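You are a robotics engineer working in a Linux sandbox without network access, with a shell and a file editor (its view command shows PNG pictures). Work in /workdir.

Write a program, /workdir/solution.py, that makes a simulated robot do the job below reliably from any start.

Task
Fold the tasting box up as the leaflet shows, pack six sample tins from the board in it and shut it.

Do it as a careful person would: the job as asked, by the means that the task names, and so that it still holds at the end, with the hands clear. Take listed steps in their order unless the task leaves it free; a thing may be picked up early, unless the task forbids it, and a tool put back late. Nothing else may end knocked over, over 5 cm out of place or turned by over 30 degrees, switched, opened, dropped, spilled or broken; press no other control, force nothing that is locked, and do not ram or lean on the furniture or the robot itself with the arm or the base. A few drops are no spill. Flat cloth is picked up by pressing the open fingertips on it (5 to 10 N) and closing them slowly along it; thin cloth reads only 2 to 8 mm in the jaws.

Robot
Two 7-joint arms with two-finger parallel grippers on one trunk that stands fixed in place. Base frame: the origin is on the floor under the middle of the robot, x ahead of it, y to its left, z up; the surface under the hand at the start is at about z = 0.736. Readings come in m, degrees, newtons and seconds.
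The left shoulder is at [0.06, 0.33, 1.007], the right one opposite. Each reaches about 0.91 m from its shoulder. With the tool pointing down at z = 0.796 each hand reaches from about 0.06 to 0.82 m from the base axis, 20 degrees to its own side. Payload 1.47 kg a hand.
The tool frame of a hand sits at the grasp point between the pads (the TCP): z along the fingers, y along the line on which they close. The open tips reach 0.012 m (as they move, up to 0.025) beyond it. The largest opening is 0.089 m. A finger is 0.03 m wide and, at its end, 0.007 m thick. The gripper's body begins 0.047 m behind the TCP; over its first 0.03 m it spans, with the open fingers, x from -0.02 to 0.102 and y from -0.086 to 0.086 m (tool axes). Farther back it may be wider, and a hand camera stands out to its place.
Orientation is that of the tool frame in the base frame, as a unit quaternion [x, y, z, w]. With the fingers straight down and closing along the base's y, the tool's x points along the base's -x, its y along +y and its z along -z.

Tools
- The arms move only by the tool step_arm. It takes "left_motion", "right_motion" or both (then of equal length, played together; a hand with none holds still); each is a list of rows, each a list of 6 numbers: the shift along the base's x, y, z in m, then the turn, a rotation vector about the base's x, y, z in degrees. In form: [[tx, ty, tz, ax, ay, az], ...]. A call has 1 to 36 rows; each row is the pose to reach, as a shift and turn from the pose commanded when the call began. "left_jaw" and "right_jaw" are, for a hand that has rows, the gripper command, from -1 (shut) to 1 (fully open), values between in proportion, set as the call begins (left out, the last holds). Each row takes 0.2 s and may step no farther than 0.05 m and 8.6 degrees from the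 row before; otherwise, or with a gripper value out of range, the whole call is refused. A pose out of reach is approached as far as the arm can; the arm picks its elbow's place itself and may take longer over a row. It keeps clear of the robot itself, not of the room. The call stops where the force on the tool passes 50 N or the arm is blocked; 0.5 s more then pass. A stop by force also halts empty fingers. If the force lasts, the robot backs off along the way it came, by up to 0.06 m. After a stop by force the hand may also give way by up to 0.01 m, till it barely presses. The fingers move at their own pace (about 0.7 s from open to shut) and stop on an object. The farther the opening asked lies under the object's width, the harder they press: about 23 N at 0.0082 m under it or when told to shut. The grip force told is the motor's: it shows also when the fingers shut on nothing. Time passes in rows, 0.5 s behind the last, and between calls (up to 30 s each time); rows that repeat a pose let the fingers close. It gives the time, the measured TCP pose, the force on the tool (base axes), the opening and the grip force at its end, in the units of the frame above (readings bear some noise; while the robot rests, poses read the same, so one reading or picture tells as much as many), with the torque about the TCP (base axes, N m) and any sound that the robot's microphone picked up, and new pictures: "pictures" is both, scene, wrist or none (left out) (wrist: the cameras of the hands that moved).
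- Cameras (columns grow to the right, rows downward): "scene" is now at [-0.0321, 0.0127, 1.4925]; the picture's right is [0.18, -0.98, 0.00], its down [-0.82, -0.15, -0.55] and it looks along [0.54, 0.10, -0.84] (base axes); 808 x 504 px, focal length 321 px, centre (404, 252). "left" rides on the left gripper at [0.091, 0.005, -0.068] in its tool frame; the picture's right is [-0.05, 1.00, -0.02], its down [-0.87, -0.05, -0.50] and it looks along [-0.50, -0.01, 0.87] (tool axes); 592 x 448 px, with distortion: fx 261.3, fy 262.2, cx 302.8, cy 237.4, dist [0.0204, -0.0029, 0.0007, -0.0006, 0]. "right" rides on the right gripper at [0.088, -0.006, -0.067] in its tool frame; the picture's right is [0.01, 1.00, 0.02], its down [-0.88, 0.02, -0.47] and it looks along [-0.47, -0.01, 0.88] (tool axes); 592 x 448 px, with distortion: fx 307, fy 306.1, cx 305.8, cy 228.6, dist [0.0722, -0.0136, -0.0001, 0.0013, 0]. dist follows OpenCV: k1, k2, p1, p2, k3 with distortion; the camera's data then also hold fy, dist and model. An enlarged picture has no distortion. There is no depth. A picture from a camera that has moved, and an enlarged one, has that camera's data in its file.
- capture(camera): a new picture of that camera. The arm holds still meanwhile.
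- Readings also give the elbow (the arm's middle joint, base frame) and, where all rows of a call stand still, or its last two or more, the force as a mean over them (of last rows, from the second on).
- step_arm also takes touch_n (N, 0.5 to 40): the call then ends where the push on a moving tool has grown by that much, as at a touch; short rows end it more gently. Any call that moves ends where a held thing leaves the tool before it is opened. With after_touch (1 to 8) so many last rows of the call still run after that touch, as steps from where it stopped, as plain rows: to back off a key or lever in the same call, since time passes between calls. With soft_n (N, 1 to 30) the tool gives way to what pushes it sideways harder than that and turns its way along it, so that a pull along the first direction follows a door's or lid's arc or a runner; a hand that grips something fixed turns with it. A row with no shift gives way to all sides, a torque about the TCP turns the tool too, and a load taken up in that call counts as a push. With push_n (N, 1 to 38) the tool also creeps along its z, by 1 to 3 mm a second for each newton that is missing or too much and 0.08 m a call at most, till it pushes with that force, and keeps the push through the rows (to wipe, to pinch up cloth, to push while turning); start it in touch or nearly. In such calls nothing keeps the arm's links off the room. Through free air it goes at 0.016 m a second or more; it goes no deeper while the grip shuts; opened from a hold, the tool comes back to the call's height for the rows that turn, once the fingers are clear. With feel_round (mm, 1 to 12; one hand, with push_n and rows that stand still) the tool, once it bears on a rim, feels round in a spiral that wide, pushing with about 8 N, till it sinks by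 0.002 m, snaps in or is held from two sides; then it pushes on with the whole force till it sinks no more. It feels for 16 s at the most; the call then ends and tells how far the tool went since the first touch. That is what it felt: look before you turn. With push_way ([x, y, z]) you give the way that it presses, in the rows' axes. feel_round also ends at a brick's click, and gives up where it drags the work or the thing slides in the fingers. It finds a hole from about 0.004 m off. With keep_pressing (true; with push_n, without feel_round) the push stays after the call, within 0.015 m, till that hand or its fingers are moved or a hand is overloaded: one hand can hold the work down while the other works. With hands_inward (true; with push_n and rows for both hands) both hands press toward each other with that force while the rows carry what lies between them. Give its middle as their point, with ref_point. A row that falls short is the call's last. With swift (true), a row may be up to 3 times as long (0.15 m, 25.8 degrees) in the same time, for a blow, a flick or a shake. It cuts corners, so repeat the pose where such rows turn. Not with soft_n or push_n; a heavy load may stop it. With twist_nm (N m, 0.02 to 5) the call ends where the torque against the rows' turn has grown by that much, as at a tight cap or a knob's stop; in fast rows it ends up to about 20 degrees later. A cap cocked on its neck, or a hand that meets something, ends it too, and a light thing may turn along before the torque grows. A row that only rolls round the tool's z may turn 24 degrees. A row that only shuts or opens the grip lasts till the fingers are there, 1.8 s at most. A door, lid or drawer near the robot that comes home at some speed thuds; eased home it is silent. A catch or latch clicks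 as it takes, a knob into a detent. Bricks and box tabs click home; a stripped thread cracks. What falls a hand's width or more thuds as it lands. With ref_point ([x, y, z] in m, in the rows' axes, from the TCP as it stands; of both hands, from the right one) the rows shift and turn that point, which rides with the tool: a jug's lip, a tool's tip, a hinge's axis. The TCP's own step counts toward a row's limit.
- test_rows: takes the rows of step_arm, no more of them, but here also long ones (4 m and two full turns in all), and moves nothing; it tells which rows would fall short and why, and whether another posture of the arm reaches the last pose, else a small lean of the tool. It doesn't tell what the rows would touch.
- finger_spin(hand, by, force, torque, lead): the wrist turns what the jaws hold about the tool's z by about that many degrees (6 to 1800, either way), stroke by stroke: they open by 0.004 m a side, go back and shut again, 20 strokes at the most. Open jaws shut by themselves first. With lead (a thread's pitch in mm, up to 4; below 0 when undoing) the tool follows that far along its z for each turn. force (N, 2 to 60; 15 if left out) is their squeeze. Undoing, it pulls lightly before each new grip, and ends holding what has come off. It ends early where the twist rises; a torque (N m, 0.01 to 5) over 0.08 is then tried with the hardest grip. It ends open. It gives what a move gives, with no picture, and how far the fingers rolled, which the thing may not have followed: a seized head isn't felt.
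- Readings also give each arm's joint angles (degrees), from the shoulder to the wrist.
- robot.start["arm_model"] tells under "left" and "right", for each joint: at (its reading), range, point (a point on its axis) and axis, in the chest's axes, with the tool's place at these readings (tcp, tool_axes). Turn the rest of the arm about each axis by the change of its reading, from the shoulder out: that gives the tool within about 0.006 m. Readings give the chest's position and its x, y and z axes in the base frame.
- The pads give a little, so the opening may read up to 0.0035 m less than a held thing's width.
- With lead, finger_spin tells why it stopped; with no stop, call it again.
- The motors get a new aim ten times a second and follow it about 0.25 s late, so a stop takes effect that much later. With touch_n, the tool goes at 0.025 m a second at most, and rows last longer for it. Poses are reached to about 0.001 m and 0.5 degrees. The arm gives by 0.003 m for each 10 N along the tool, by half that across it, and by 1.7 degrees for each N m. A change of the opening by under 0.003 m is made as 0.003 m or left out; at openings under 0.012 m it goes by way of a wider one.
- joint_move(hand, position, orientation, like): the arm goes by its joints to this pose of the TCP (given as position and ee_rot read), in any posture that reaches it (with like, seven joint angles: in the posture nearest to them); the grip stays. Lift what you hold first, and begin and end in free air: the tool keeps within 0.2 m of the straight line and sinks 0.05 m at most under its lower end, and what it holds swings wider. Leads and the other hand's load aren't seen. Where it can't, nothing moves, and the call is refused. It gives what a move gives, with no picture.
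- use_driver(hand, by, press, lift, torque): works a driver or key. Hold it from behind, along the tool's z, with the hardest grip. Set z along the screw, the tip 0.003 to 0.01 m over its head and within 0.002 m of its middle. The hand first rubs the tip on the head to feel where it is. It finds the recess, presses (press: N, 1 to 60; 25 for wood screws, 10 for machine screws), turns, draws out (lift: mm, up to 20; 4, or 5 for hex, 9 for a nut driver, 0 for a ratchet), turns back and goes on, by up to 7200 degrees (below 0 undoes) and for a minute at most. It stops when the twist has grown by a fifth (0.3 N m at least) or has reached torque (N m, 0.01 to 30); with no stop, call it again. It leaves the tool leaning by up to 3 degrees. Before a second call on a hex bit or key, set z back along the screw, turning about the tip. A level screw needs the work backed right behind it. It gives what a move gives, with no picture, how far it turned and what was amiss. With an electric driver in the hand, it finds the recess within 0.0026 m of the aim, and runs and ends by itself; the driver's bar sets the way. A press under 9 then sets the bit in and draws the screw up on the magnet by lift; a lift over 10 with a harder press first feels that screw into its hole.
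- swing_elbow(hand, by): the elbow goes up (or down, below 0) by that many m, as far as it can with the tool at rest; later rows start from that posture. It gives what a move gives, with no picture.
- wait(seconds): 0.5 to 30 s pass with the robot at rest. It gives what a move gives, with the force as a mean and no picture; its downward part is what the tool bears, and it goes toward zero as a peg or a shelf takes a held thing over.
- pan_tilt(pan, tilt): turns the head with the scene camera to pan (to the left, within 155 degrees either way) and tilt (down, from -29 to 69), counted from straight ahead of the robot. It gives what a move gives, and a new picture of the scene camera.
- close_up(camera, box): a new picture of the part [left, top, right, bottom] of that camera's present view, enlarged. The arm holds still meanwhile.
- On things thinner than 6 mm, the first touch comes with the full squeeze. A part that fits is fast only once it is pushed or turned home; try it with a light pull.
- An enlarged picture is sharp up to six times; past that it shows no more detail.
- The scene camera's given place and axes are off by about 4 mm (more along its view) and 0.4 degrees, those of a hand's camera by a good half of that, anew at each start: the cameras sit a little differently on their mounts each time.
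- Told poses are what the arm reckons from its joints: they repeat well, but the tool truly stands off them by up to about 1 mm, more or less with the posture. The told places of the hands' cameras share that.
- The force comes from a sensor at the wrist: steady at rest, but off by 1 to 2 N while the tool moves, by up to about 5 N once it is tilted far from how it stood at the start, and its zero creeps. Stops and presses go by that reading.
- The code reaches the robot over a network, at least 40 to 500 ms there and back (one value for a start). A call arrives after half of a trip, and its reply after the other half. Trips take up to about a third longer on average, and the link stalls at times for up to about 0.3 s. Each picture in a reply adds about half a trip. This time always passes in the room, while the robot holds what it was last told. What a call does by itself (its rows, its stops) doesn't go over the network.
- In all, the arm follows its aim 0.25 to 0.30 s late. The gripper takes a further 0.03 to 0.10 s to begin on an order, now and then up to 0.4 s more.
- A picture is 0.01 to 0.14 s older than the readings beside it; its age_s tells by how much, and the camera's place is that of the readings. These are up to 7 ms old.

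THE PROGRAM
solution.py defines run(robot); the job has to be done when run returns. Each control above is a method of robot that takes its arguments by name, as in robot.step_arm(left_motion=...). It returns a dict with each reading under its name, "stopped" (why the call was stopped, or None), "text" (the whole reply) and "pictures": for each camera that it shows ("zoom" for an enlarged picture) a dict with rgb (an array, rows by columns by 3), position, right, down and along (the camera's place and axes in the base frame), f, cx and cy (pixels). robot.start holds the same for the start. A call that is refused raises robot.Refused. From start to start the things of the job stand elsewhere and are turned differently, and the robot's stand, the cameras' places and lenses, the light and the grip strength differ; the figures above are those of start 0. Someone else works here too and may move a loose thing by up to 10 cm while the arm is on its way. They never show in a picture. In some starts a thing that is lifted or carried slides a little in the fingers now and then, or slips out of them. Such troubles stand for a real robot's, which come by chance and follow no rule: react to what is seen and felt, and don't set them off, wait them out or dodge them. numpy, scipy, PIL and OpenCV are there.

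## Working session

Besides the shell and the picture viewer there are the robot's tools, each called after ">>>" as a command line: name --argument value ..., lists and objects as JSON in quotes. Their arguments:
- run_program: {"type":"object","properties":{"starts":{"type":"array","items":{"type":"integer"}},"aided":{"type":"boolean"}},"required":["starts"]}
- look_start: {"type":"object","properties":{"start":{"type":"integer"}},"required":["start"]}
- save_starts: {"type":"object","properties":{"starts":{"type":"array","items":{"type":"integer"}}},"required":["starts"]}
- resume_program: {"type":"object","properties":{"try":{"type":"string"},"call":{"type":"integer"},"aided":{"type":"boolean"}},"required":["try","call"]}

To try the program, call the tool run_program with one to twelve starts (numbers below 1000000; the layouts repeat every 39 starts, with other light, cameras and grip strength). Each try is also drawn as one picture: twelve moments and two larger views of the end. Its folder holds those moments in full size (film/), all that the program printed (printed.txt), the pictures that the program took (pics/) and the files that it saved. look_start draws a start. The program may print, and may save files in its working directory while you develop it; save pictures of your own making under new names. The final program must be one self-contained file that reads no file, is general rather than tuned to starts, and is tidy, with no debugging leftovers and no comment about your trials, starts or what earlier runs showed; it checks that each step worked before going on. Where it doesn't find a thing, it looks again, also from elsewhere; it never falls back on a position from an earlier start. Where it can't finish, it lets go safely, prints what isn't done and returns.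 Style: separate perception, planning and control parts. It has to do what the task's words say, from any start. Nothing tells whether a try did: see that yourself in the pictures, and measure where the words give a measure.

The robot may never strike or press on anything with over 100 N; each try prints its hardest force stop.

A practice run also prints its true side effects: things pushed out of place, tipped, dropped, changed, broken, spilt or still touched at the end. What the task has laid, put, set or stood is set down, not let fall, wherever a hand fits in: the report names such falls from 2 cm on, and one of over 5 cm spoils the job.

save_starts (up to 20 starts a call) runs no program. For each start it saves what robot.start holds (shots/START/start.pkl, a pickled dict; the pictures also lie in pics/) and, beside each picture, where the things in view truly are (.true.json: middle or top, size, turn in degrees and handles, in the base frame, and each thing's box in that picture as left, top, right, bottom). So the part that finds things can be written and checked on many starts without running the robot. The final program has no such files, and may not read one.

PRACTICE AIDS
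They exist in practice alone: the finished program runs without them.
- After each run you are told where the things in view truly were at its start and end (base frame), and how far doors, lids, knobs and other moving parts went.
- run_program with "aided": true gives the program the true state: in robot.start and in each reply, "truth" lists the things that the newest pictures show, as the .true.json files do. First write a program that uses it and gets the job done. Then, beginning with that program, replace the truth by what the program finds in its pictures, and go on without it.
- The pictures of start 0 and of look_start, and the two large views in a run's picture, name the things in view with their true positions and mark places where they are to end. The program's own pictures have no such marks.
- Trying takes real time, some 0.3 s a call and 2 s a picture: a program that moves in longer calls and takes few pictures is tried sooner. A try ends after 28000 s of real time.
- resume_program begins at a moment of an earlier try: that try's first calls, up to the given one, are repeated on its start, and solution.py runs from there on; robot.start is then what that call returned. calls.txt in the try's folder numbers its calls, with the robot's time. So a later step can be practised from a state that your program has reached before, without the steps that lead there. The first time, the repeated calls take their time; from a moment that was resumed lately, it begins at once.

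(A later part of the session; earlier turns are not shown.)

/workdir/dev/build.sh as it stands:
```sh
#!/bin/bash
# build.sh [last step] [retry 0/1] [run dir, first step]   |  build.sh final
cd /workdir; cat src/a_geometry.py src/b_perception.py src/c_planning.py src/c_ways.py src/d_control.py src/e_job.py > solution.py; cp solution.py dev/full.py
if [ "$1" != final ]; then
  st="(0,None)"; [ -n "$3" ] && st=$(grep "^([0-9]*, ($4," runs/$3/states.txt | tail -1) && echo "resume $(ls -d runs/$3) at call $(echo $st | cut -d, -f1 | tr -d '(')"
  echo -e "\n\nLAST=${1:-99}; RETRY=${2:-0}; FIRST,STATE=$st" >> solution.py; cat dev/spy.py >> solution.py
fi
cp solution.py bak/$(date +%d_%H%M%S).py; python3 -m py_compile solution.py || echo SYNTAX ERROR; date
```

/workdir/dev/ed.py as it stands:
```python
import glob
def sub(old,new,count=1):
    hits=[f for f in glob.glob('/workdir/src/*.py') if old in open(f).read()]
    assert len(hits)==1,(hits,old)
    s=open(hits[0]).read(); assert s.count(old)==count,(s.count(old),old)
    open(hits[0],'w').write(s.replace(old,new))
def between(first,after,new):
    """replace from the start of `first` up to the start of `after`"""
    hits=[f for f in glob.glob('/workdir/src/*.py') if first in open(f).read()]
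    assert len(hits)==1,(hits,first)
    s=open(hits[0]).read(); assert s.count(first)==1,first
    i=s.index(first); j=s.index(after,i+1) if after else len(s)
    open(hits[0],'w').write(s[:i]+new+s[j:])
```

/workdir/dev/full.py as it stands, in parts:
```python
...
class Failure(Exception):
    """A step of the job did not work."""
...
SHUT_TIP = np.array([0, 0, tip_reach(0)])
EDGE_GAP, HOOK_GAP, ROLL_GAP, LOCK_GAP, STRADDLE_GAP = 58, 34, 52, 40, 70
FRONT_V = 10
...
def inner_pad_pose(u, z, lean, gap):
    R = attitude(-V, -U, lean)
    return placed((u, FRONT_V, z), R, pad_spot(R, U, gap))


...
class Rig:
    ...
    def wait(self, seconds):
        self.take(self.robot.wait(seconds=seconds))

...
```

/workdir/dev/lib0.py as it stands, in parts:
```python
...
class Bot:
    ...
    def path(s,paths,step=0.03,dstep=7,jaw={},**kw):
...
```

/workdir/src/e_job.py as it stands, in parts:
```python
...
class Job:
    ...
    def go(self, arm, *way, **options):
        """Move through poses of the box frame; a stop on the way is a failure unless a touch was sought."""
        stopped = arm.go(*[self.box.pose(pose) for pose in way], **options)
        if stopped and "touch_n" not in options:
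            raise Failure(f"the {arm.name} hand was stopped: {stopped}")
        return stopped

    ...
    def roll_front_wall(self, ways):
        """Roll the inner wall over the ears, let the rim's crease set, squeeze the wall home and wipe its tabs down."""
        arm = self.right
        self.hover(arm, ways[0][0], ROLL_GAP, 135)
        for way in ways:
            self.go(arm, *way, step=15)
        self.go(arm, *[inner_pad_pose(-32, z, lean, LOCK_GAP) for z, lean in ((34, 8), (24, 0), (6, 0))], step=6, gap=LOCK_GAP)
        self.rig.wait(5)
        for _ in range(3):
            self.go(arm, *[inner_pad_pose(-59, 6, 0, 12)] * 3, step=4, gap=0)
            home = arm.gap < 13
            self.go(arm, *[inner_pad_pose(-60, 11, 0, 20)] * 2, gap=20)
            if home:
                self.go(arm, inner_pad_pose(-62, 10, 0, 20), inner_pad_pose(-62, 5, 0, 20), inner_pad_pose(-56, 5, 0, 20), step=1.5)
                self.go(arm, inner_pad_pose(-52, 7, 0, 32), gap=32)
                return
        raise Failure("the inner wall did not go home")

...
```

>>> run_program --starts '[12,15,16,17,18,19,22,23]' --aided true

```text
start 12: the program ran to its end; ended at 785 s after 425 calls; force stops 0; side effects: none; picture: runs/074_start12/film.png
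truly, at the start (base frame, m): tasting box middle [0.536, 0.142, 0.744], turned 18.0 degrees; sample tin middle [0.498, -0.084, 0.762], turned -177.0 degrees; tasting box inside top [0.535, 0.144, 0.745], turned 18.0 degrees; sample tin middle [0.559, -0.081, 0.762], turned 153.0 degrees; sample tin middle [0.511, -0.171, 0.762], turned 170.0 degrees; sample tin middle [0.595, -0.128, 0.762], turned -71.0 degrees; sample tin middle [0.443, -0.167, 0.762], turned 57.0 degrees; sample tin middle [0.419, -0.079, 0.762], turned 17.0 degrees; burr spring middle [0.506, -0.389, 0.748], turned -66.0 degrees; ring burr middle [0.493, -0.484, 0.751], turned -130.0 degrees; board middle [0.508, -0.115, 0.747], turned -90.0 degrees; cone burr middle [0.598, -0.517, 0.757], turned -58.0 degrees; tasting box left back ear middle [0.402, 0.196, 0.744], turned to 0.0 degrees (shut 90.0, open 0.0); tasting box left side middle [0.43, 0.108, 0.744], turned to -0.0 degrees (shut 90.0, open 0.0); tasting box left lid wing middle [0.384, 0.287, 0.744], turned to 0.0 degrees (shut 90.0, open 0.0); tasting box left front ear middle [0.459, 0.018, 0.744], turned to -0.0 degrees (shut 90.0, open 0.0)
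truly, at the end (base frame, m): tasting box middle [0.482, 0.133, 0.744], turned -3.0 degrees; sample tin middle [0.534, 0.16, 0.756], turned 134.0 degrees; tasting box inside top [0.482, 0.134, 0.745], turned -3.0 degrees; sample tin middle [0.433, 0.166, 0.756], turned 19.0 degrees; sample tin middle [0.486, 0.164, 0.756], turned 175.0 degrees; sample tin middle [0.533, 0.107, 0.756], turned -70.0 degrees; sample tin middle [0.431, 0.113, 0.756], turned 60.0 degrees; sample tin middle [0.481, 0.111, 0.756], turned 172.0 degrees; burr spring middle [0.506, -0.389, 0.748], turned -66.0 degrees; ring burr middle [0.493, -0.484, 0.751], turned -130.0 degrees; cone burr middle [0.598, -0.517, 0.757], turned -58.0 degrees; napkin middle [0.444, 0.702, 0.761], its own corners [[0.444, 0.7, 0.743], [0.491, 0.621, 0.758], [0.513, 0.684, 0.743], [0.358, 0.811, 0.773]], 25% lying open; copper hopper middle [0.767, -0.446, 0.761], turned -59.0 degrees; board middle [0.508, -0.115, 0.747], turned -90.0 degrees; tasting box back wall middle [0.486, 0.203, 0.768], turned to 87.3 degrees (shut 90.0, open 0.0); tasting box right back ear middle [0.545, 0.195, 0.768], turned to 89.4 degrees (shut 90.0, open 0.0)
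truly, parts that move: tasting box left back ear turns from 90 (shut) to 0 (open) degrees: 0 at the start, -73.7 to 90 on the way, 89.4 at the end; tasting box left side turns from 90 (shut) to 0 (open) degrees: -0 at the start, -0 to 159.4 on the way, 90 at the end; tasting box left lid wing turns from 90 (shut) to 0 (open) degrees: 0 at the start, 0 to 159.5 on the way, 92.3 at the end; tasting box left front ear turns from 90 (shut) to 0 (open) degrees: -0 at the start, -73.8 to 90.5 on the way, 89.6 at the end; tasting box lid flap turns from 90 (shut) to 0 (open) degrees: 0 at the start, 0 to 139.4 on the way, 87.5 at the end; tasting box right lid wing turns from 90 (shut) to 0 (open) degrees: 0 at the start, 0 to 160.1 on the way, 92.1 at the end; tasting box lid turns from 90 (shut) to 0 (open) degrees: -0 at the start, -0 to 92.5 on the way, 92.1 at the end; tasting box front wall turns from 90 (shut) to 0 (open) degrees: -0 at the start, -0 to 90.6 on the way, 89.4 at the end
done
Lbe=89 Ls=90 Lw=92 Lfe=90 tuck=88 Rw=92 lid=92 fw=89 bw=87 Rs=89 top=83 Rfe=90 in=96 Rbe=89

start 15: the program ran to its end; ended at 644 s after 404 calls; force stops 0; side effects: none; picture: runs/074_start15/film.png
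truly, at the start (base frame, m): tasting box middle [0.465, 0.139, 0.741], turned -35.0 degrees; sample tin middle [0.547, -0.159, 0.759], turned 83.0 degrees; tasting box inside top [0.465, 0.141, 0.742], turned -35.0 degrees; sample tin middle [0.5, -0.114, 0.759], turned 73.0 degrees; sample tin middle [0.554, -0.094, 0.759], turned 134.0 degrees; sample tin middle [0.408, -0.163, 0.759], turned 152.0 degrees; sample tin middle [0.467, -0.183, 0.759], turned 83.0 degrees; sample tin middle [0.44, -0.082, 0.759], turned -177.0 degrees; tasting box left side middle [0.374, 0.203, 0.741], turned to 0.0 degrees (shut 90.0, open 0.0); tasting box back wall middle [0.518, 0.216, 0.741], turned to -0.0 degrees (shut 90.0, open 0.0); tasting box front wall middle [0.411, 0.063, 0.741], turned to -0.0 degrees (shut 90.0, open 0.0); tasting box left back ear middle [0.427, 0.279, 0.741], turned to 0.0 degrees (shut 90.0, open 0.0); tasting box left front ear middle [0.32, 0.125, 0.741], turned to -0.0 degrees (shut 90.0, open 0.0); tasting box wall top middle [0.396, 0.04, 0.741], turned to -0.0 degrees (shut 90.0, open 0.0); tasting box right side middle [0.555, 0.076, 0.741], turned to 0.0 degrees (shut 90.0, open 0.0); tasting box inner wall middle [0.38, 0.018, 0.741], turned to 0.0 degrees (shut 90.0, open 0.0)
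truly, at the end (base frame, m): tasting box middle [0.484, 0.131, 0.741], turned -5.0 degrees; sample tin middle [0.538, 0.157, 0.752], turned -177.0 degrees; tasting box inside top [0.485, 0.133, 0.742], turned -5.0 degrees; sample tin middle [0.485, 0.163, 0.752], turned 73.0 degrees; sample tin middle [0.431, 0.111, 0.752], turned 153.0 degrees; sample tin middle [0.483, 0.107, 0.752], turned 83.0 degrees; burr spring middle [0.534, -0.453, 0.745], turned -98.0 degrees; cone burr middle [0.575, -0.482, 0.752], turned -36.0 degrees; napkin middle [0.459, 0.673, 0.758], its own corners [[0.459, 0.67, 0.74], [0.503, 0.59, 0.754], [0.527, 0.652, 0.74], [0.377, 0.784, 0.77]], 25% lying open; ring burr middle [0.46, -0.536, 0.748], turned -46.0 degrees; copper hopper middle [0.682, -0.553, 0.756], turned -130.0 degrees; board middle [0.496, -0.13, 0.744], turned -98.0 degrees; tasting box back wall middle [0.49, 0.201, 0.765], turned to 87.3 degrees (shut 90.0, open 0.0); tasting box right back ear middle [0.549, 0.192, 0.765], turned to 89.4 degrees (shut 90.0, open 0.0); tasting box left back ear middle [0.43, 0.202, 0.765], turned to 89.4 degrees (shut 90.0, open 0.0)
truly, parts that move: tasting box left side turns from 90 (shut) to 0 (open) degrees: 0 at the start, 0 to 159.7 on the way, 89.5 at the end; tasting box back wall turns from 90 (shut) to 0 (open) degrees: -0 at the start, -0.1 to 90.5 on the way, 87.3 at the end; tasting box front wall turns from 90 (shut) to 0 (open) degrees: -0 at the start, -0 to 90.7 on the way, 89.4 at the end; tasting box left back ear turns from 90 (shut) to 0 (open) degrees: 0 at the start, -74.4 to 90 on the way, 89.4 at the end; tasting box left front ear turns from 90 (shut) to 0 (open) degrees: -0 at the start, -74.4 to 94.6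 on the way, 89.6 at the end; tasting box wall top turns from 90 (shut) to 0 (open) degrees: -0 at the start, -0.1 to 97.4 on the way, 86.5 at the end; tasting box right side turns from 90 (shut) to 0 (open) degrees: 0 at the start, 0 to 159.7 on the way, 89.1 at the end; tasting box inner wall turns from 90 (shut) to 0 (open) degrees: 0 at the start, 0 to 108.9 on the way, 92.6 at the end
done
Ls=90 bw=87 fw=89 Lbe=89 Lfe=90 top=86 Rs=89 in=93 tuck=87 Lw=90 lid=92 Rbe=89 Rfe=90 Rw=91

start 16: the program ran to its end; ended at 676 s after 405 calls; force stops 0; side effects: none; picture: runs/074_start16/film.png
truly, at the start (base frame, m): tasting box middle [0.525, 0.181, 0.75], turned -62.0 degrees; sample tin middle [0.553, -0.201, 0.768], turned -3.0 degrees; tasting box inside top [0.526, 0.182, 0.751], turned -62.0 degrees; sample tin middle [0.587, -0.117, 0.768], turned 108.0 degrees; sample tin middle [0.7, -0.132, 0.768], turned 171.0 degrees; sample tin middle [0.666, -0.063, 0.768], turned -152.0 degrees; sample tin middle [0.625, -0.169, 0.768], turned -54.0 degrees; sample tin middle [0.532, -0.13, 0.768], turned -118.0 degrees; board middle [0.613, -0.15, 0.753], turned -66.0 degrees; tasting box inner wall middle [0.394, 0.112, 0.75], turned to -0.0 degrees (shut 90.0, open 0.0); tasting box wall top middle [0.418, 0.125, 0.75], turned to -0.0 degrees (shut 90.0, open 0.0); tasting box front wall middle [0.442, 0.137, 0.75], turned to -0.0 degrees (shut 90.0, open 0.0); burr spring middle [0.667, -0.449, 0.754], turned -90.0 degrees; tasting box left front ear middle [0.389, 0.234, 0.75], turned to -0.0 degrees (shut 90.0, open 0.0); tasting box right front ear middle [0.493, 0.039, 0.75], turned to -0.0 degrees (shut 90.0, open 0.0);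 tasting box left side middle [0.473, 0.279, 0.75], turned to 0.0 degrees (shut 90.0, open 0.0)
truly, at the end (base frame, m): tasting box middle [0.484, 0.131, 0.75], turned -4.0 degrees; sample tin middle [0.538, 0.158, 0.761], turned -151.0 degrees; tasting box inside top [0.484, 0.133, 0.751], turned -4.0 degrees; sample tin middle [0.435, 0.166, 0.761], turned 100.0 degrees; sample tin middle [0.534, 0.105, 0.761], turned -118.0 degrees; sample tin middle [0.431, 0.111, 0.761], turned -52.0 degrees; sample tin middle [0.483, 0.107, 0.761], turned -2.0 degrees; burr spring middle [0.667, -0.449, 0.754], turned -90.0 degrees; napkin middle [0.446, 0.675, 0.767], its own corners [[0.447, 0.673, 0.749], [0.505, 0.603, 0.763], [0.517, 0.669, 0.749], [0.344, 0.769, 0.779]], 25% lying open; ring burr middle [0.76, -0.445, 0.757], turned -30.0 degrees; board middle [0.613, -0.15, 0.753], turned -66.0 degrees; cone burr middle [0.849, -0.512, 0.761], turned -130.0 degrees; tasting box back wall middle [0.49, 0.201, 0.774], turned to 87.3 degrees (shut 90.0, open 0.0); tasting box right back ear middle [0.549, 0.193, 0.774], turned to 89.4 degrees (shut 90.0, open 0.0); tasting box left back ear middle [0.43, 0.202, 0.774], turned to 89.4 degrees (shut 90.0, open 0.0)
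truly, parts that move: tasting box inner wall turns from 90 (shut) to 0 (open) degrees: -0 at the start, -0 to 108.8 on the way, 95.2 at the end; tasting box wall top turns from 90 (shut) to 0 (open) degrees: -0 at the start, -0 to 96.6 on the way, 83.9 at the end; tasting box front wall turns from 90 (shut) to 0 (open) degrees: -0 at the start, -0 to 90.6 on the way, 89.4 at the end; tasting box left front ear turns from 90 (shut) to 0 (open) degrees: -0 at the start, -74.3 to 93.1 on the way, 89.6 at the end; tasting box right front ear turns from 90 (shut) to 0 (open) degrees: -0 at the start, -74.7 to 92.8 on the way, 89.6 at the end; tasting box left side turns from 90 (shut) to 0 (open) degrees: 0 at the start, 0 to 159.7 on the way, 89.7 at the end; tasting box left lid wing turns from 90 (shut) to 0 (open) degrees: 0 at the start, 0 to 159.9 on the way, 91.4 at the end; tasting box left back ear turns from 90 (shut) to 0 (open) degrees: 0 at the start, -74.3 to 90 on the way, 89.4 at the end
done
in=95 top=84 fw=89 Lfe=90 Rfe=90 Ls=90 Lw=91 Lbe=89 lid=92 bw=87 Rs=89 Rbe=89 tuck=87 Rw=90

start 17: the program ran to its end; ended at 626 s after 391 calls; force stops 0; side effects: none; picture: runs/074_start17/film.png
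truly, at the start (base frame, m): tasting box middle [0.501, 0.084, 0.74], turned -85.0 degrees; sample tin middle [0.51, -0.141, 0.759], turned -31.0 degrees; tasting box inside top [0.503, 0.084, 0.741], turned -85.0 degrees; sample tin middle [0.615, -0.201, 0.759], turned 136.0 degrees; sample tin middle [0.614, -0.107, 0.759], turned -89.0 degrees; sample tin middle [0.449, -0.199, 0.759], turned 122.0 degrees; sample tin middle [0.524, -0.21, 0.759], turned -144.0 degrees; sample tin middle [0.454, -0.116, 0.759], turned 71.0 degrees; tasting box front wall middle [0.408, 0.075, 0.74], turned to -0.0 degrees (shut 90.0, open 0.0); board middle [0.527, -0.163, 0.744], turned -84.0 degrees; tasting box wall top middle [0.381, 0.073, 0.74], turned to -0.0 degrees (shut 90.0, open 0.0); tasting box left front ear middle [0.397, 0.185, 0.74], turned to -0.0 degrees (shut 90.0, open 0.0); tasting box left side middle [0.492, 0.194, 0.74], turned to 0.0 degrees (shut 90.0, open 0.0); tasting box inner wall middle [0.354, 0.071, 0.74], turned to 0.0 degrees (shut 90.0, open 0.0); tasting box back wall middle [0.594, 0.092, 0.74], turned to -0.0 degrees (shut 90.0, open 0.0); tasting box right front ear middle [0.416, -0.035, 0.74], turned to -0.0 degrees (shut 90.0, open 0.0)
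truly, at the end (base frame, m): tasting box middle [0.482, 0.144, 0.74], turned -22.0 degrees; tasting box inside top [0.482, 0.146, 0.741], turned -22.0 degrees; sample tin middle [0.446, 0.19, 0.752], turned 54.0 degrees; sample tin middle [0.494, 0.172, 0.752], turned -48.0 degrees; sample tin middle [0.425, 0.142, 0.752], turned -160.0 degrees; sample tin middle [0.473, 0.121, 0.752], turned 106.0 degrees; burr spring middle [0.545, -0.471, 0.745], turned -101.0 degrees; napkin middle [0.43, 0.626, 0.758], its own corners [[0.431, 0.623, 0.739], [0.481, 0.548, 0.754], [0.5, 0.611, 0.739], [0.339, 0.73, 0.769]], 25% lying open; ring burr middle [0.604, -0.6, 0.748], turned -47.0 degrees; copper hopper middle [0.783, -0.485, 0.756], turned -33.0 degrees; board middle [0.527, -0.163, 0.744], turned -84.0 degrees; cone burr middle [0.697, -0.601, 0.753], turned -48.0 degrees; tasting box left back ear middle [0.452, 0.228, 0.764], turned to 89.4 degrees (shut 90.0, open 0.0); tasting box back wall middle [0.508, 0.209, 0.764], turned to 87.4 degrees (shut 90.0, open 0.0); tasting box right back ear middle [0.562, 0.183, 0.764], turned to 89.4 degrees (shut 90.0, open 0.0)
truly, parts that move: tasting box front wall turns from 90 (shut) to 0 (open) degrees: -0 at the start, -0 to 90.6 on the way, 89.4 at the end; tasting box wall top turns from 90 (shut) to 0 (open) degrees: -0 at the start, -0.1 to 96.3 on the way, 86 at the end; tasting box left front ear turns from 90 (shut) to 0 (open) degrees: -0 at the start, -74.6 to 93 on the way, 89.6 at the end; tasting box left side turns from 90 (shut) to 0 (open) degrees: 0 at the start, 0 to 159.7 on the way, 90 at the end; tasting box inner wall turns from 90 (shut) to 0 (open) degrees: 0 at the start, 0 to 109.3 on the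 way, 93.2 at the end; tasting box back wall turns from 90 (shut) to 0 (open) degrees: -0 at the start, -0.1 to 90.5 on the way, 87.4 at the end; tasting box right front ear turns from 90 (shut) to 0 (open) degrees: -0 at the start, -74.8 to 93.8 on the way, 89.6 at the end; tasting box right side turns from 90 (shut) to 0 (open) degrees: 0 at the start, 0 to 159.8 on the way, 89.5 at the end
done
fw=89 top=86 Lfe=90 Ls=90 in=93 bw=87 Rfe=90 Rs=90 Rbe=89 Lbe=89 tuck=87 lid=93 Rw=92 Lw=91

start 18: the program ran to its end; ended at 428 s after 248 calls; force stops 1, the hardest at 51 N; side effects: taster front is still touched; taster roll is still touched; taster inner is still touched; picture: runs/074_start18/film.png
truly, at the start (base frame, m): tasting box middle [0.545, 0.224, 0.748], turned -22.0 degrees; sample tin middle [0.522, -0.025, 0.767], turned -119.0 degrees; tasting box inside top [0.545, 0.225, 0.75], turned -22.0 degrees; sample tin middle [0.541, -0.141, 0.767], turned -60.0 degrees; sample tin middle [0.491, -0.088, 0.767], turned 31.0 degrees; sample tin middle [0.422, 0.023, 0.767], turned 158.0 degrees; sample tin middle [0.401, -0.083, 0.767], turned 174.0 degrees; sample tin middle [0.592, -0.032, 0.767], turned -42.0 degrees; tasting box left front ear middle [0.406, 0.178, 0.748], turned to -0.0 degrees (shut 90.0, open 0.0); tasting box left side middle [0.442, 0.266, 0.748], turned to 0.0 degrees (shut 90.0, open 0.0); tasting box front wall middle [0.509, 0.137, 0.748], turned to -0.0 degrees (shut 90.0, open 0.0); tasting box wall top middle [0.499, 0.112, 0.748], turned to -0.0 degrees (shut 90.0, open 0.0); tasting box inner wall middle [0.489, 0.087, 0.748], turned to 0.0 degrees (shut 90.0, open 0.0); board middle [0.497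, -0.059, 0.752], turned -113.0 degrees; tasting box left back ear middle [0.477, 0.351, 0.748], turned to 0.0 degrees (shut 90.0, open 0.0); tasting box back wall middle [0.58, 0.31, 0.748], turned to -0.0 degrees (shut 90.0, open 0.0)
truly, at the end (base frame, m): tasting box middle [0.583, -0.328, 0.996], turned 0.0 degrees; sample tin middle [0.522, -0.025, 0.767], turned -119.0 degrees; tasting box inside top [0.583, -0.326, 0.997], turned 0.0 degrees; sample tin middle [0.541, -0.141, 0.767], turned -60.0 degrees; sample tin middle [0.491, -0.088, 0.767], turned 31.0 degrees; sample tin middle [0.422, 0.023, 0.767], turned 158.0 degrees; sample tin middle [0.401, -0.083, 0.767], turned 174.0 degrees; sample tin middle [0.592, -0.032, 0.767], turned -42.0 degrees; tasting box inner wall middle [0.583, -0.378, 1.055], turned to 116.8 degrees (shut 90.0, open 0.0); tasting box front wall middle [0.583, -0.398, 1.035], turned to 73.0 degrees (shut 90.0, open 0.0); tasting box wall top middle [0.583, -0.399, 1.063], turned to 4.2 degrees (shut 90.0, open 0.0); tasting box left front ear middle [0.526, -0.388, 1.033], turned to 88.9 degrees (shut 90.0, open 0.0); tasting box right front ear middle [0.64, -0.388, 1.034], turned to 88.8 degrees (shut 90.0, open 0.0); tasting box left side middle [0.497, -0.323, 1.019], turned to 90.7 degrees (shut 90.0, open 0.0); tasting box right side middle [0.67, -0.324, 1.02], turned to 90.6 degrees (shut 90.0, open 0.0); tasting box left back ear middle [0.524, -0.256, 1.003], turned to 84.3 degrees (shut 90.0, open 0.0)
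truly, parts that move: tasting box left front ear turns from 90 (shut) to 0 (open) degrees: -0 at the start, -73.7 to 92 on the way, 88.9 at the end; tasting box left side turns from 90 (shut) to 0 (open) degrees: 0 at the start, 0 to 159.5 on the way, 90.7 at the end; tasting box front wall turns from 90 (shut) to 0 (open) degrees: -0 at the start, -0 to 90.6 on the way, 73 at the end; tasting box wall top turns from 90 (shut) to 0 (open) degrees: -0 at the start, -0.1 to 23.8 on the way, 4.2 at the end; tasting box inner wall turns from 90 (shut) to 0 (open) degrees: 0 at the start, 0 to 125.1 on the way, 116.8 at the end; tasting box left back ear turns from 90 (shut) to 0 (open) degrees: 0 at the start, -73.7 to 84.9 on the way, 84.3 at the end; tasting box back wall turns from 90 (shut) to 0 (open) degrees: -0 at the start, -0 to 9.4 on the way, 9.4 at the end; tasting box left lid wing turns from 90 (shut) to 0 (open) degrees: 0 at the start, 0 to 0 on the way, 0 at the end
the inner wall did not go home; trying again
the box was not found; looking again
the box was not found; looking again
the box was not found; looking again
the box was not found; trying again
the box was not found; looking again
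the box was not found; looking again
the box was not found; looking again
the box was not found; trying again
the box was not found; looking again
the box was not found; looking again
the box was not found; looking again
FAIL 10 Failure('the box was not found')
Lfe=89 Ls=91 fw=73 top=4 in=117 Lbe=84 bw=9 Lw=0 tuck=-0 lid=-0 Rw=0 Rs=91 Rbe=83 Rfe=89

start 19: the program ran to its end; ended at 698 s after 400 calls; force stops 0; side effects: none; picture: runs/074_start19/film.png
truly, at the start (base frame, m): tasting box middle [0.565, 0.154, 0.747], turned -95.0 degrees; sample tin middle [0.501, -0.126, 0.766], turned -119.0 degrees; tasting box inside top [0.567, 0.153, 0.749], turned -95.0 degrees; sample tin middle [0.571, -0.184, 0.766], turned 55.0 degrees; sample tin middle [0.661, -0.12, 0.766], turned 168.0 degrees; sample tin middle [0.51, -0.066, 0.766], turned -92.0 degrees; sample tin middle [0.588, -0.086, 0.766], turned 150.0 degrees; sample tin middle [0.673, -0.182, 0.766], turned -140.0 degrees; board middle [0.596, -0.131, 0.751], turned -103.0 degrees; tasting box inner wall middle [0.418, 0.165, 0.747], turned to 0.0 degrees (shut 90.0, open 0.0); tasting box wall top middle [0.445, 0.163, 0.747], turned to -0.0 degrees (shut 90.0, open 0.0); tasting box right front ear middle [0.461, 0.051, 0.747], turned to -0.0 degrees (shut 90.0, open 0.0); tasting box front wall middle [0.472, 0.161, 0.747], turned to -0.0 degrees (shut 90.0, open 0.0); tasting box right side middle [0.556, 0.043, 0.747], turned to 0.0 degrees (shut 90.0, open 0.0); burr spring middle [0.61, -0.44, 0.752], turned -56.0 degrees; tasting box left front ear middle [0.479, 0.271, 0.747], turned to -0.0 degrees (shut 90.0, open 0.0)
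truly, at the end (base frame, m): tasting box middle [0.502, 0.111, 0.747], turned -4.0 degrees; sample tin middle [0.554, 0.138, 0.758], turned -72.0 degrees; tasting box inside top [0.502, 0.113, 0.749], turned -4.0 degrees; sample tin middle [0.452, 0.144, 0.758], turned 153.0 degrees; burr spring middle [0.61, -0.44, 0.752], turned -56.0 degrees; napkin middle [0.544, 0.648, 0.765], its own corners [[0.544, 0.646, 0.746], [0.589, 0.566, 0.761], [0.612, 0.628, 0.746], [0.461, 0.758, 0.776]], 25% lying open; ring burr middle [0.653, -0.557, 0.754], turned -134.0 degrees; cone burr middle [0.721, -0.56, 0.76], turned -101.0 degrees; board middle [0.596, -0.131, 0.751], turned -103.0 degrees; copper hopper middle [0.852, -0.546, 0.763], turned -68.0 degrees; tasting box back wall middle [0.507, 0.181, 0.771], turned to 87.3 degrees (shut 90.0, open 0.0); tasting box right back ear middle [0.566, 0.173, 0.771], turned to 89.4 degrees (shut 90.0, open 0.0); tasting box left back ear middle [0.447, 0.181, 0.771], turned to 89.4 degrees (shut 90.0, open 0.0)
truly, parts that move: tasting box inner wall turns from 90 (shut) to 0 (open) degrees: 0 at the start, 0 to 110.1 on the way, 94.7 at the end; tasting box wall top turns from 90 (shut) to 0 (open) degrees: -0 at the start, -0 to 97 on the way, 84.4 at the end; tasting box right front ear turns from 90 (shut) to 0 (open) degrees: -0 at the start, -75.2 to 92.3 on the way, 89.6 at the end; tasting box front wall turns from 90 (shut) to 0 (open) degrees: -0 at the start, -0 to 90.6 on the way, 89.4 at the end; tasting box right side turns from 90 (shut) to 0 (open) degrees: 0 at the start, 0 to 159.9 on the way, 89.3 at the end; tasting box left front ear turns from 90 (shut) to 0 (open) degrees: -0 at the start, -75.4 to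 91.5 on the way, 89.6 at the end; tasting box left side turns from 90 (shut) to 0 (open) degrees: 0 at the start, 0 to 160.1 on the way, 88.9 at the end; tasting box right back ear turns from 90 (shut) to 0 (open) degrees: 0 at the start, -75.1 to 90 on the way, 89.4 at the end
done
in=95 top=84 Rfe=90 fw=89 Rs=89 Lfe=90 Ls=89 Rbe=89 Lbe=89 bw=87 tuck=87 lid=92 Rw=92 Lw=92

start 22: the program ran to its end; ended at 853 s after 416 calls; force stops 0; side effects: none; picture: runs/074_start22/film.png
truly, at the start (base frame, m): tasting box middle [0.419, 0.236, 0.745], turned -94.0 degrees; sample tin middle [0.389, 0.051, 0.764], turned -117.0 degrees; tasting box inside top [0.421, 0.236, 0.746], turned -94.0 degrees; sample tin middle [0.537, 0.011, 0.764], turned 153.0 degrees; sample tin middle [0.355, -0.047, 0.764], turned -120.0 degrees; sample tin middle [0.505, -0.092, 0.764], turned -77.0 degrees; sample tin middle [0.406, -0.047, 0.764], turned 88.0 degrees; sample tin middle [0.429, 0.012, 0.764], turned -89.0 degrees; tasting box front wall middle [0.326, 0.243, 0.745], turned to -0.0 degrees (shut 90.0, open 0.0); board middle [0.441, -0.017, 0.749], turned -106.0 degrees; tasting box right side middle [0.412, 0.126, 0.745], turned to 0.0 degrees (shut 90.0, open 0.0); tasting box wall top middle [0.299, 0.244, 0.745], turned to -0.0 degrees (shut 90.0, open 0.0); tasting box back wall middle [0.512, 0.229, 0.745], turned to -0.0 degrees (shut 90.0, open 0.0); tasting box left side middle [0.427, 0.346, 0.745], turned to 0.0 degrees (shut 90.0, open 0.0); tasting box right front ear middle [0.317, 0.132, 0.745], turned to -0.0 degrees (shut 90.0, open 0.0); tasting box inner wall middle [0.272, 0.246, 0.745], turned to 0.0 degrees (shut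 90.0, open 0.0)
truly, at the end (base frame, m): tasting box middle [0.389, 0.208, 0.745], turned -14.0 degrees; sample tin middle [0.447, 0.224, 0.756], turned -126.0 degrees; tasting box inside top [0.39, 0.209, 0.746], turned -14.0 degrees; sample tin middle [0.346, 0.251, 0.756], turned 144.0 degrees; sample tin middle [0.397, 0.236, 0.756], turned -101.0 degrees; sample tin middle [0.432, 0.173, 0.756], turned 50.0 degrees; sample tin middle [0.333, 0.197, 0.756], turned -128.0 degrees; sample tin middle [0.385, 0.185, 0.756], turned -85.0 degrees; burr spring middle [0.549, -0.326, 0.749], turned -26.0 degrees; cone burr middle [0.639, -0.422, 0.757], turned -117.0 degrees; ring burr middle [0.504, -0.428, 0.752], turned -102.0 degrees; copper hopper middle [0.704, -0.374, 0.762], turned -69.0 degrees; box leaflet middle [0.799, 0.391, 0.876], turned -81.0 degrees; tasting box right back ear middle [0.463, 0.258, 0.769], turned to 89.4 degrees (shut 90.0, open 0.0); tasting box back wall middle [0.406, 0.276, 0.769], turned to 87.3 degrees (shut 90.0, open 0.0); tasting box left back ear middle [0.347, 0.286, 0.769], turned to 89.4 degrees (shut 90.0, open 0.0)
truly, parts that move: tasting box front wall turns from 90 (shut) to 0 (open) degrees: -0 at the start, -0 to 90.6 on the way, 89.4 at the end; tasting box right side turns from 90 (shut) to 0 (open) degrees: 0 at the start, 0 to 160 on the way, 89.4 at the end; tasting box wall top turns from 90 (shut) to 0 (open) degrees: -0 at the start, -0 to 96.8 on the way, 83.6 at the end; tasting box back wall turns from 90 (shut) to 0 (open) degrees: -0 at the start, -0.1 to 90.5 on the way, 87.3 at the end; tasting box left side turns from 90 (shut) to 0 (open) degrees: 0 at the start, 0 to 159.8 on the way, 89.7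 at the end; tasting box right front ear turns from 90 (shut) to 0 (open) degrees: -0 at the start, -75.4 to 91.5 on the way, 89.6 at the end; tasting box inner wall turns from 90 (shut) to 0 (open) degrees: 0 at the start, 0 to 109.1 on the way, 95.5 at the end; tasting box left back ear turns from 90 (shut) to 0 (open) degrees: 0 at the start, -74.7 to 90 on the way, 89.4 at the end
done
fw=89 Rs=89 top=84 bw=87 Ls=90 Rfe=90 in=96 Lbe=89 Lw=92 Rbe=89 Lfe=90 lid=92 tuck=87 Rw=92

start 23: the program ran to its end; ended at 706 s after 409 calls; force stops 0; side effects: none; picture: runs/074_start23/film.png
truly, at the start (base frame, m): tasting box middle [0.451, 0.254, 0.74], turned 1.0 degrees; sample tin middle [0.402, -0.063, 0.759], turned -119.0 degrees; tasting box inside top [0.451, 0.256, 0.742], turned 1.0 degrees; sample tin middle [0.526, -0.088, 0.759], turned -20.0 degrees; sample tin middle [0.583, -0.087, 0.759], turned -86.0 degrees; sample tin middle [0.555, -0.017, 0.759], turned 68.0 degrees; sample tin middle [0.491, -0.046, 0.759], turned -94.0 degrees; sample tin middle [0.439, -0.138, 0.759], turned -2.0 degrees; board middle [0.509, -0.077, 0.744], turned -78.0 degrees; tasting box back wall middle [0.451, 0.347, 0.74], turned to -0.0 degrees (shut 90.0, open 0.0); tasting box right side middle [0.562, 0.255, 0.74], turned to 0.0 degrees (shut 90.0, open 0.0); tasting box front wall middle [0.452, 0.161, 0.74], turned to -0.0 degrees (shut 90.0, open 0.0); tasting box wall top middle [0.453, 0.133, 0.74], turned to -0.0 degrees (shut 90.0, open 0.0); tasting box left side middle [0.341, 0.253, 0.74], turned to 0.0 degrees (shut 90.0, open 0.0); tasting box right back ear middle [0.561, 0.348, 0.74], turned to 0.0 degrees (shut 90.0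, open 0.0); tasting box right front ear middle [0.563, 0.16, 0.74], turned to -0.0 degrees (shut 90.0, open 0.0)
truly, at the end (base frame, m): tasting box middle [0.472, 0.126, 0.74], turned 10.0 degrees; sample tin middle [0.518, 0.164, 0.752], turned 63.0 degrees; tasting box inside top [0.472, 0.128, 0.742], turned 10.0 degrees; sample tin middle [0.416, 0.146, 0.752], turned -79.0 degrees; sample tin middle [0.466, 0.156, 0.752], turned -104.0 degrees; sample tin middle [0.527, 0.111, 0.752], turned -24.0 degrees; sample tin middle [0.425, 0.093, 0.752], turned -71.0 degrees; sample tin middle [0.478, 0.102, 0.752], turned 13.0 degrees; burr spring middle [0.602, -0.361, 0.745], turned -44.0 degrees; cone burr middle [0.637, -0.399, 0.753], turned -46.0 degrees; ring burr middle [0.506, -0.484, 0.748], turned -64.0 degrees; copper hopper middle [0.732, -0.333, 0.756], turned -61.0 degrees; napkin middle [0.318, 0.733, 0.758], its own corners [[0.319, 0.731, 0.739], [0.375, 0.659, 0.754], [0.389, 0.723, 0.739], [0.22, 0.83, 0.77]], 25% lying open; tasting box right back ear middle [0.519, 0.201, 0.764], turned to 89.4 degrees (shut 90.0, open 0.0); board middle [0.509, -0.077, 0.744], turned -78.0 degrees; tasting box back wall middle [0.46, 0.195, 0.764], turned to 87.3 degrees (shut 90.0, open 0.0)
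truly, parts that move: tasting box back wall turns from 90 (shut) to 0 (open) degrees: -0 at the start, -0.1 to 90.5 on the way, 87.3 at the end; tasting box right side turns from 90 (shut) to 0 (open) degrees: 0 at the start, 0 to 159.9 on the way, 89.4 at the end; tasting box front wall turns from 90 (shut) to 0 (open) degrees: -0 at the start, -0 to 90.6 on the way, 89.4 at the end; tasting box wall top turns from 90 (shut) to 0 (open) degrees: -0 at the start, -0.1 to 96.9 on the way, 84 at the end; tasting box left side turns from 90 (shut) to 0 (open) degrees: 0 at the start, 0 to 158.9 on the way, 89.4 at the end; tasting box right back ear turns from 90 (shut) to 0 (open) degrees: 0 at the start, -75.3 to 90 on the way, 89.4 at the end; tasting box right front ear turns from 90 (shut) to 0 (open) degrees: -0 at the start, -75.3 to 93 on the way, 89.6 at the end; tasting box right lid wing turns from 90 (shut) to 0 (open) degrees: 0 at the start, 0 to 161.5 on the way, 92.5 at the end
done
bw=87 Rs=89 fw=89 top=84 Ls=89 Rbe=89 Rfe=90 Rw=92 tuck=87 lid=92 in=95 Lfe=90 Lbe=89 Lw=90
```

```bash
cd /workdir; cat dev/lg.sh; dev/lg.sh 074_start18 9 11 | cut -c1-210 | head -70; echo; dev/lg.sh 074_start19 9 11 | cut -c1-200 | head -50
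```

```text
#!/bin/bash
# lg.sh run first_step last_step : log without free-air lines
awk -v a=${2:-0} -v b=${3:-99} '/STEP/{s=$4} s>=a&&s<=b' /workdir/runs/$1/log.txt | python3 -c "
import sys,re
for l in sys.stdin:
    F=re.findall(r'F\[([^]]*)\]',l)
    if len(l.split())<3 or l.startswith((chr(32),chr(60))): continue
    if F and all(abs(float(x))<1.5 for x in F[0].split()) and (len(F)==1) and '=' not in l and '>' not in l: continue
    print(re.sub(r' +',' ',l.rstrip())[:190])"
151 304s STEP 9 fold_front_wall
154 308s fit [476.0 261.4 65.1] q1.00 err[-1.0 -0.6 -0.5 0.1]
157 316s R[-137.9 -0.8 4.9] F[-9.5 1.0 0.0] g60 top=1 in=1
158 318s R[-127.7 -1.0 30.3] F[-13.6 1.0 5.3] g62 top=16 in=19
159 320s R[-128.9 0.2 57.0] F[0.4 -0.1 -0.3] g58 top=2
160 320s fit [476.5 262.2 65.1] q1.00 err[-1.5 -0.8 -0.5 0.1]
161 327s R[-33.3 9.7 88.6] F[-0.7 -0.7 2.9] g35 Lfe=89 Ls=88 fw=81 top=12 in=39
162 329s R[-135.2 9.6 72.4] F[-0.0 -0.1 -0.2] g35 fw=38 top=4 in=21 Rs=86
164 332s R[-226.9 -126.5 129.9] F[0.3 0.0 0.0] g35 Lfe=84
165 332s angle {'front wall': 41, 'rim': 6, 'inner wall': 15}
165 332s STEP 10 lock_front_wall
166 332s angle {'front wall': 41, 'rim': 6, 'inner wall': 15}
167 332s fit [476.8 262.4 65.2] q1.00 err[-1.2 -0.6 -0.5 0.2]
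169 339s R[-67.2 10.5 66.2] F[-1.0 -0.1 0.7] g52 Lfe=90 fw=90 top=9 in=29 Rfe=90
170 341s R[-53.3 10.3 49.3] F[-1.9 -0.1 3.4] g52 top=23 in=48 Rfe=91
171 343s R[-56.3 10.7 35.6] F[0.2 -0.6 3.4] g53 top=24 in=85
172 345s R[-51.1 11.0 6.2] F[1.6 -0.1 1.7] g40 Lfe=89 fw=87 top=18 in=110 Rfe=89
173 351s L[42.1 -0.5 4.3] F[-0.2 0.2 33.0] g0 R[-51.1 10.9 6.2] F[0.8 0.6 0.6] g41
174 353s L[34.6 -0.4 4.4] F[-9.9 -0.2 34.2] g0 R[-59.5 11.0 4.4] F[20.0 -2.1 -3.6] g38 top=11 in=120
175 354s L[32.4 0.1 4.9] F[-12.3 1.6 35.7] g0 R[-64.5 11.5 7.4] F[21.1 -2.1 -5.7] g38 bw=1
176 356s R[-65.4 11.2 3.7] F[3.8 0.3 -0.4] g37 top=9 in=124 bw=0
177 358s R[-64.9 11.1 7.0] F[19.7 -2.4 -6.7] g37 in=123 bw=1
178 359s R[-65.6 11.0 4.0] F[1.5 0.7 -0.4] g37 in=125 bw=0
179 360s R[-64.3 11.3 9.4] F[18.5 -1.6 -12.0] g37 fw=86 in=123 bw=2
179 360s SAY the inner wall did not go home; trying again
180 362s L[29.0 -1.4 10.0] F[2.2 0.9 4.7] g0 R[-66.0 9.5 34.9] F[-4.2 -0.9 1.6] g43 > stopped in row 3 (left hand): the force on the tool passed its limit at 51 N (the readings are from afte
181 363s L[28.6 -0.8 109.6] F[0.0 -0.5 -0.1] g0 R[-65.8 11.4 32.9] F[-0.1 -0.7 1.6] g43 Lfe=92 Ls=91 fw=76 Rs=91 Rfe=92
183 368s L[260.9 50.2 273.8] F[0.0 0.0 0.2] g0 Lfe=89 in=118 Rfe=89
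187 372s fit [416.7 -55.7 0.5] q0.06 err[-166.3 270.3 -243.5 -89.5]
188 372s fit [552.6 -65.3 -23.9] q0.27 err[-30.4 260.7 -242.5 -113.9]
189 372s fit [416.7 -55.8 0.5] q0.05 err[-166.3 270.2 -242.5 -89.5]
190 372s fit [644.7 -146.0 153.5] q0.11 err[61.7 180.0 -242.5 63.5]
191 372s fit [392.0 -57.7 0.8] q0.03 err[-191.0 268.3 -242.5 -89.2]
191 372s SAY the box was not found; looking again
194 378s fit [644.7 -146.3 153.3] q0.11 err[61.7 180.7 -241.5 63.3]
195 378s fit [552.7 -65.3 -23.9] q0.27 err[-30.3 261.7 -241.5 -113.9]
196 378s fit [644.7 -146.3 153.2] q0.11 err[61.7 180.7 -241.5 63.2]
197 378s fit [645.0 -145.2 153.0] q0.10 err[62.0 181.8 -241.5 63.0]
198 378s fit [391.7 -51.8 0.2] q0.06 err[-191.3 275.2 -241.5 -89.8]
198 378s SAY the box was not found; looking again
201 385s fit [652.2 -128.9 156.3] q0.14 err[69.2 198.1 -240.5 66.3]
202 385s fit [547.9 -78.0 -19.0] q0.11 err[-35.1 249.0 -240.5 -109.0]
203 385s fit [651.9 -129.5 156.3] q0.13 err[68.9 197.5 -240.5 66.3] fw=76
204 385s fit [416.2 -59.3 0.6] q0.05 err[-166.8 267.7 -240.5 -89.4]
205 385s fit [392.2 -54.4 0.8] q0.06 err[-190.8 272.6 -239.5 -89.2]
205 385s SAY the box was not found; looking again
205 385s SAY the box was not found; trying again
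208 391s fit [645.1 -145.1 153.8] q0.15 err[62.1 181.9 -239.5 63.8] in=118
209 391s fit [552.6 -65.4 -23.9] q0.26 err[-30.4 261.6 -239.5 -113.9]
210 391s fit [645.1 -145.8 153.4] q0.11 err[62.1 181.2 -238.5 63.4]
211 391s fit [643.3 -146.1 153.4] q0.11 err[60.3 180.9 -238.5 63.4]
212 391s fit [392.3 -54.5 0.8] q0.03 err[-190.7 272.5 -238.5 -89.2]
212 391s SAY the box was not found; looking again
215 397s fit [645.1 -144.9 153.6] q0.13 err[62.1 182.1 -238.5 63.6]
216 397s fit [552.7 -65.3 -24.0] q0.26 err[-30.3 261.7 -237.5 -114.0] fw=75
217 397s fit [645.1 -145.1 153.5] q0.12 err[62.1 181.9 -237.5 63.5]
218 397s fit [645.4 -144.6 153.2] q0.12 err[62.4 182.4 -237.5 63.2]
219 397s fit [646.4 -148.2 152.4] q0.11 err[63.4 178.8 -237.5 62.4]
219 397s SAY the box was not found; looking again
222 404s fit [651.9 -129.7 156.3] q0.13 err[68.9 198.3 -236.5 66.3]
223 404s fit [552.6 -65.4 -23.9] q0.26 err[-30.4 262.6 -236.5 -113.9]
224 404s fit [649.9 -134.4 156.7] q0.15 err[66.9 193.6 -236.5 66.7]
225 404s fit [644.6 -148.7 152.4] q0.13 err[61.6 179.3 -236.5 62.4]
226 404s fit [392.2 -54.7 0.9] q0.06 err[-190.8 273.3 -236.5 -89.1]
226 404s SAY the box was not found; looking again
226 404s SAY the box was not found; trying again
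229 410s fit [643.7 -145.9 153.5] q0.12 err[60.7 182.1 -235.5 63.5] fw=74
230 410s fit [542.3 -91.0 -21.3] q0.16 err[-40.7 237.0 -235.5 -111.3]
231 410s fit [643.5 -145.9 153.5] q0.13 err[60.5 182.1 -235.5 63.5]
232 410s fit [642.6 -147.5 152.9] q0.13 err[59.6 180.5 -234.5 62.9]

153 274s STEP 9 fold_front_wall
156 277s fit [531.7 215.0 64.2] q1.00 err[-0.3 -0.0 0.9 0.2]
159 283s R[-138.4 0.2 5.0] F[-8.8 1.0 -0.4] g60 fw=1
160 285s L[42.6 -1.0 2.6] F[0.3 1.2 32.2] g0 R[-128.5 -0.8 28.3] F[-14.1 0.9 4.1] g61 in=17 top=16 fw=-0
161 288s R[-129.5 0.3 56.5] F[-0.2 0.0 -0.3] g58 in=14 top=6
162 288s fit [532.9 215.9 64.4] q1.00 err[-0.1 -0.1 0.9 0.4]
163 294s R[-34.0 10.3 87.4] F[-1.5 -0.6 2.2] g34 in=30 top=20 fw=81 Lfe=89 Ls=88
164 296s R[-135.8 10.3 72.1] F[0.0 0.1 -0.4] g34 in=16 top=9 fw=38 Rs=87
166 299s R[-226.3 -130.1 129.6] F[-0.2 0.1 -0.5] g34 Lfe=84
167 299s angle {'front wall': 41, 'rim': 6, 'inner wall': 15}
167 299s STEP 10 lock_front_wall
168 299s angle {'front wall': 41, 'rim': 6, 'inner wall': 15}
169 299s fit [533.2 216.8 64.7] q1.00 err[0.2 0.8 0.9 0.7]
171 305s R[-67.3 10.4 65.7] F[-2.5 -0.2 0.1] g52 in=23 top=15 Rfe=91 fw=90 Lfe=90
172 307s R[-52.3 10.1 49.7] F[-3.8 -0.7 2.8] g52 in=37 top=33 Rfe=92
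173 309s R[-56.6 10.2 33.4] F[0.4 -0.0 3.1] g52 in=38 top=71 Rfe=92 fw=88
174 311s R[-50.7 10.4 6.5] F[2.2 -0.0 1.4] g40 in=42 top=97 Rfe=92 fw=90 Lfe=92
175 317s L[40.6 -0.8 2.7] F[-0.3 0.9 34.4] g0 R[-50.7 10.4 6.7] F[1.7 0.0 1.1] g40 Rfe=90 fw=89 Lfe=90
176 319s R[-65.1 10.2 4.2] F[-2.6 -0.7 -0.2] g9 in=110 top=70 fw=90
177 320s R[-68.9 9.9 10.7] F[-0.1 -0.0 -0.5] g20 in=102 top=77
178 323s R[-65.1 10.1 5.3] F[0.0 0.0 -0.1] g20 > heard: click, click in=97 top=82
182 326s fit [533.8 217.6 64.7] q1.00 err[-0.2 0.6 0.9 0.7]
184 330s R[-60.1 10.4 51.3] F[-4.4 1.0 11.9] g0 in=96 top=83
184 330s STEP 11 make_room
185 332s R[-62.6 10.6 99.7] F[-0.1 0.2 -0.3] g0 Rs=90 Ls=90
192 341s fit [528.1 217.5 64.5] q1.00 err[0.1 0.5 0.9 0.5]
194 346s fit [528.2 217.3 64.7] q1.00 err[0.2 0.3 0.9 0.7]
196 350s R[-65.5 1.7 13.6] F[-0.4 -0.1 0.1] g10 in=97 top=84
198 354s R[-166.5 -40.2 13.8] F[-0.1 0.5 0.1] g29 in=96
203 359s fit [500.6 114.5 84.9] q1.00 err[-0.4 0.5 0.9 -0.1]
```

```bash
cd /workdir; python3 - <<'E'
import sys; sys.path.insert(0,'/workdir/dev')
from ed import *
sub("58, 34, 52, 40, 70","58, 34, 52, 26, 70")
between('''        self.go(arm, *[inner_pad_pose(-32, z, lean, LOCK_GAP)''','''        raise Failure("the inner wall did not go home")''','''        self.go(arm, *[inner_pad_pose(-46, z, lean, LOCK_GAP) for z, lean in ((36, 8), (26, 0), (6, 0))], step=5, gap=LOCK_GAP)
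        self.rig.wait(5)
        for _ in range(3):
            self.go(arm, *[inner_pad_pose(-59, 6, 0, 12)] * 3, step=4, gap=0)
            home = arm.gap < 13
            self.go(arm, *[inner_pad_pose(-60, 11, 0, 20)] * 2, gap=max(20, arm.gap + 7))
            if home:
                self.go(arm, inner_pad_pose(-62, 10, 0, 20), inner_pad_pose(-62, 5, 0, 20), inner_pad_pose(-56, 5, 0, 20), step=1.5)
                self.go(arm, inner_pad_pose(-52, 7, 0, 32), gap=32)
                return
''')
E
grep -n -A16 "def roll_front_wall" src/e_job.py; dev/build.sh 11 0 074_start18 10
```

```text
285:    def roll_front_wall(self, ways):
286-        """Roll the inner wall over the ears, let the rim's crease set, squeeze the wall home and wipe its tabs down."""
287-        arm = self.right
288-        self.hover(arm, ways[0][0], ROLL_GAP, 135)
289-        for way in ways:
290-            self.go(arm, *way, step=15)
291-        self.go(arm, *[inner_pad_pose(-46, z, lean, LOCK_GAP) for z, lean in ((36, 8), (26, 0), (6, 0))], step=5, gap=LOCK_GAP)
292-        self.rig.wait(5)
293-        for _ in range(3):
294-            self.go(arm, *[inner_pad_pose(-59, 6, 0, 12)] * 3, step=4, gap=0)
295-            home = arm.gap < 13
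296-            self.go(arm, *[inner_pad_pose(-60, 11, 0, 20)] * 2, gap=max(20, arm.gap + 7))
297-            if home:
298-                self.go(arm, inner_pad_pose(-62, 10, 0, 20), inner_pad_pose(-62, 5, 0, 20), inner_pad_pose(-56, 5, 0, 20), step=1.5)
299-                self.go(arm, inner_pad_pose(-52, 7, 0, 32), gap=32)
300-                return
301-        raise Failure("the inner wall did not go home")
resume runs/074_start18 at call 165
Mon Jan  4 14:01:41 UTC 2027
```

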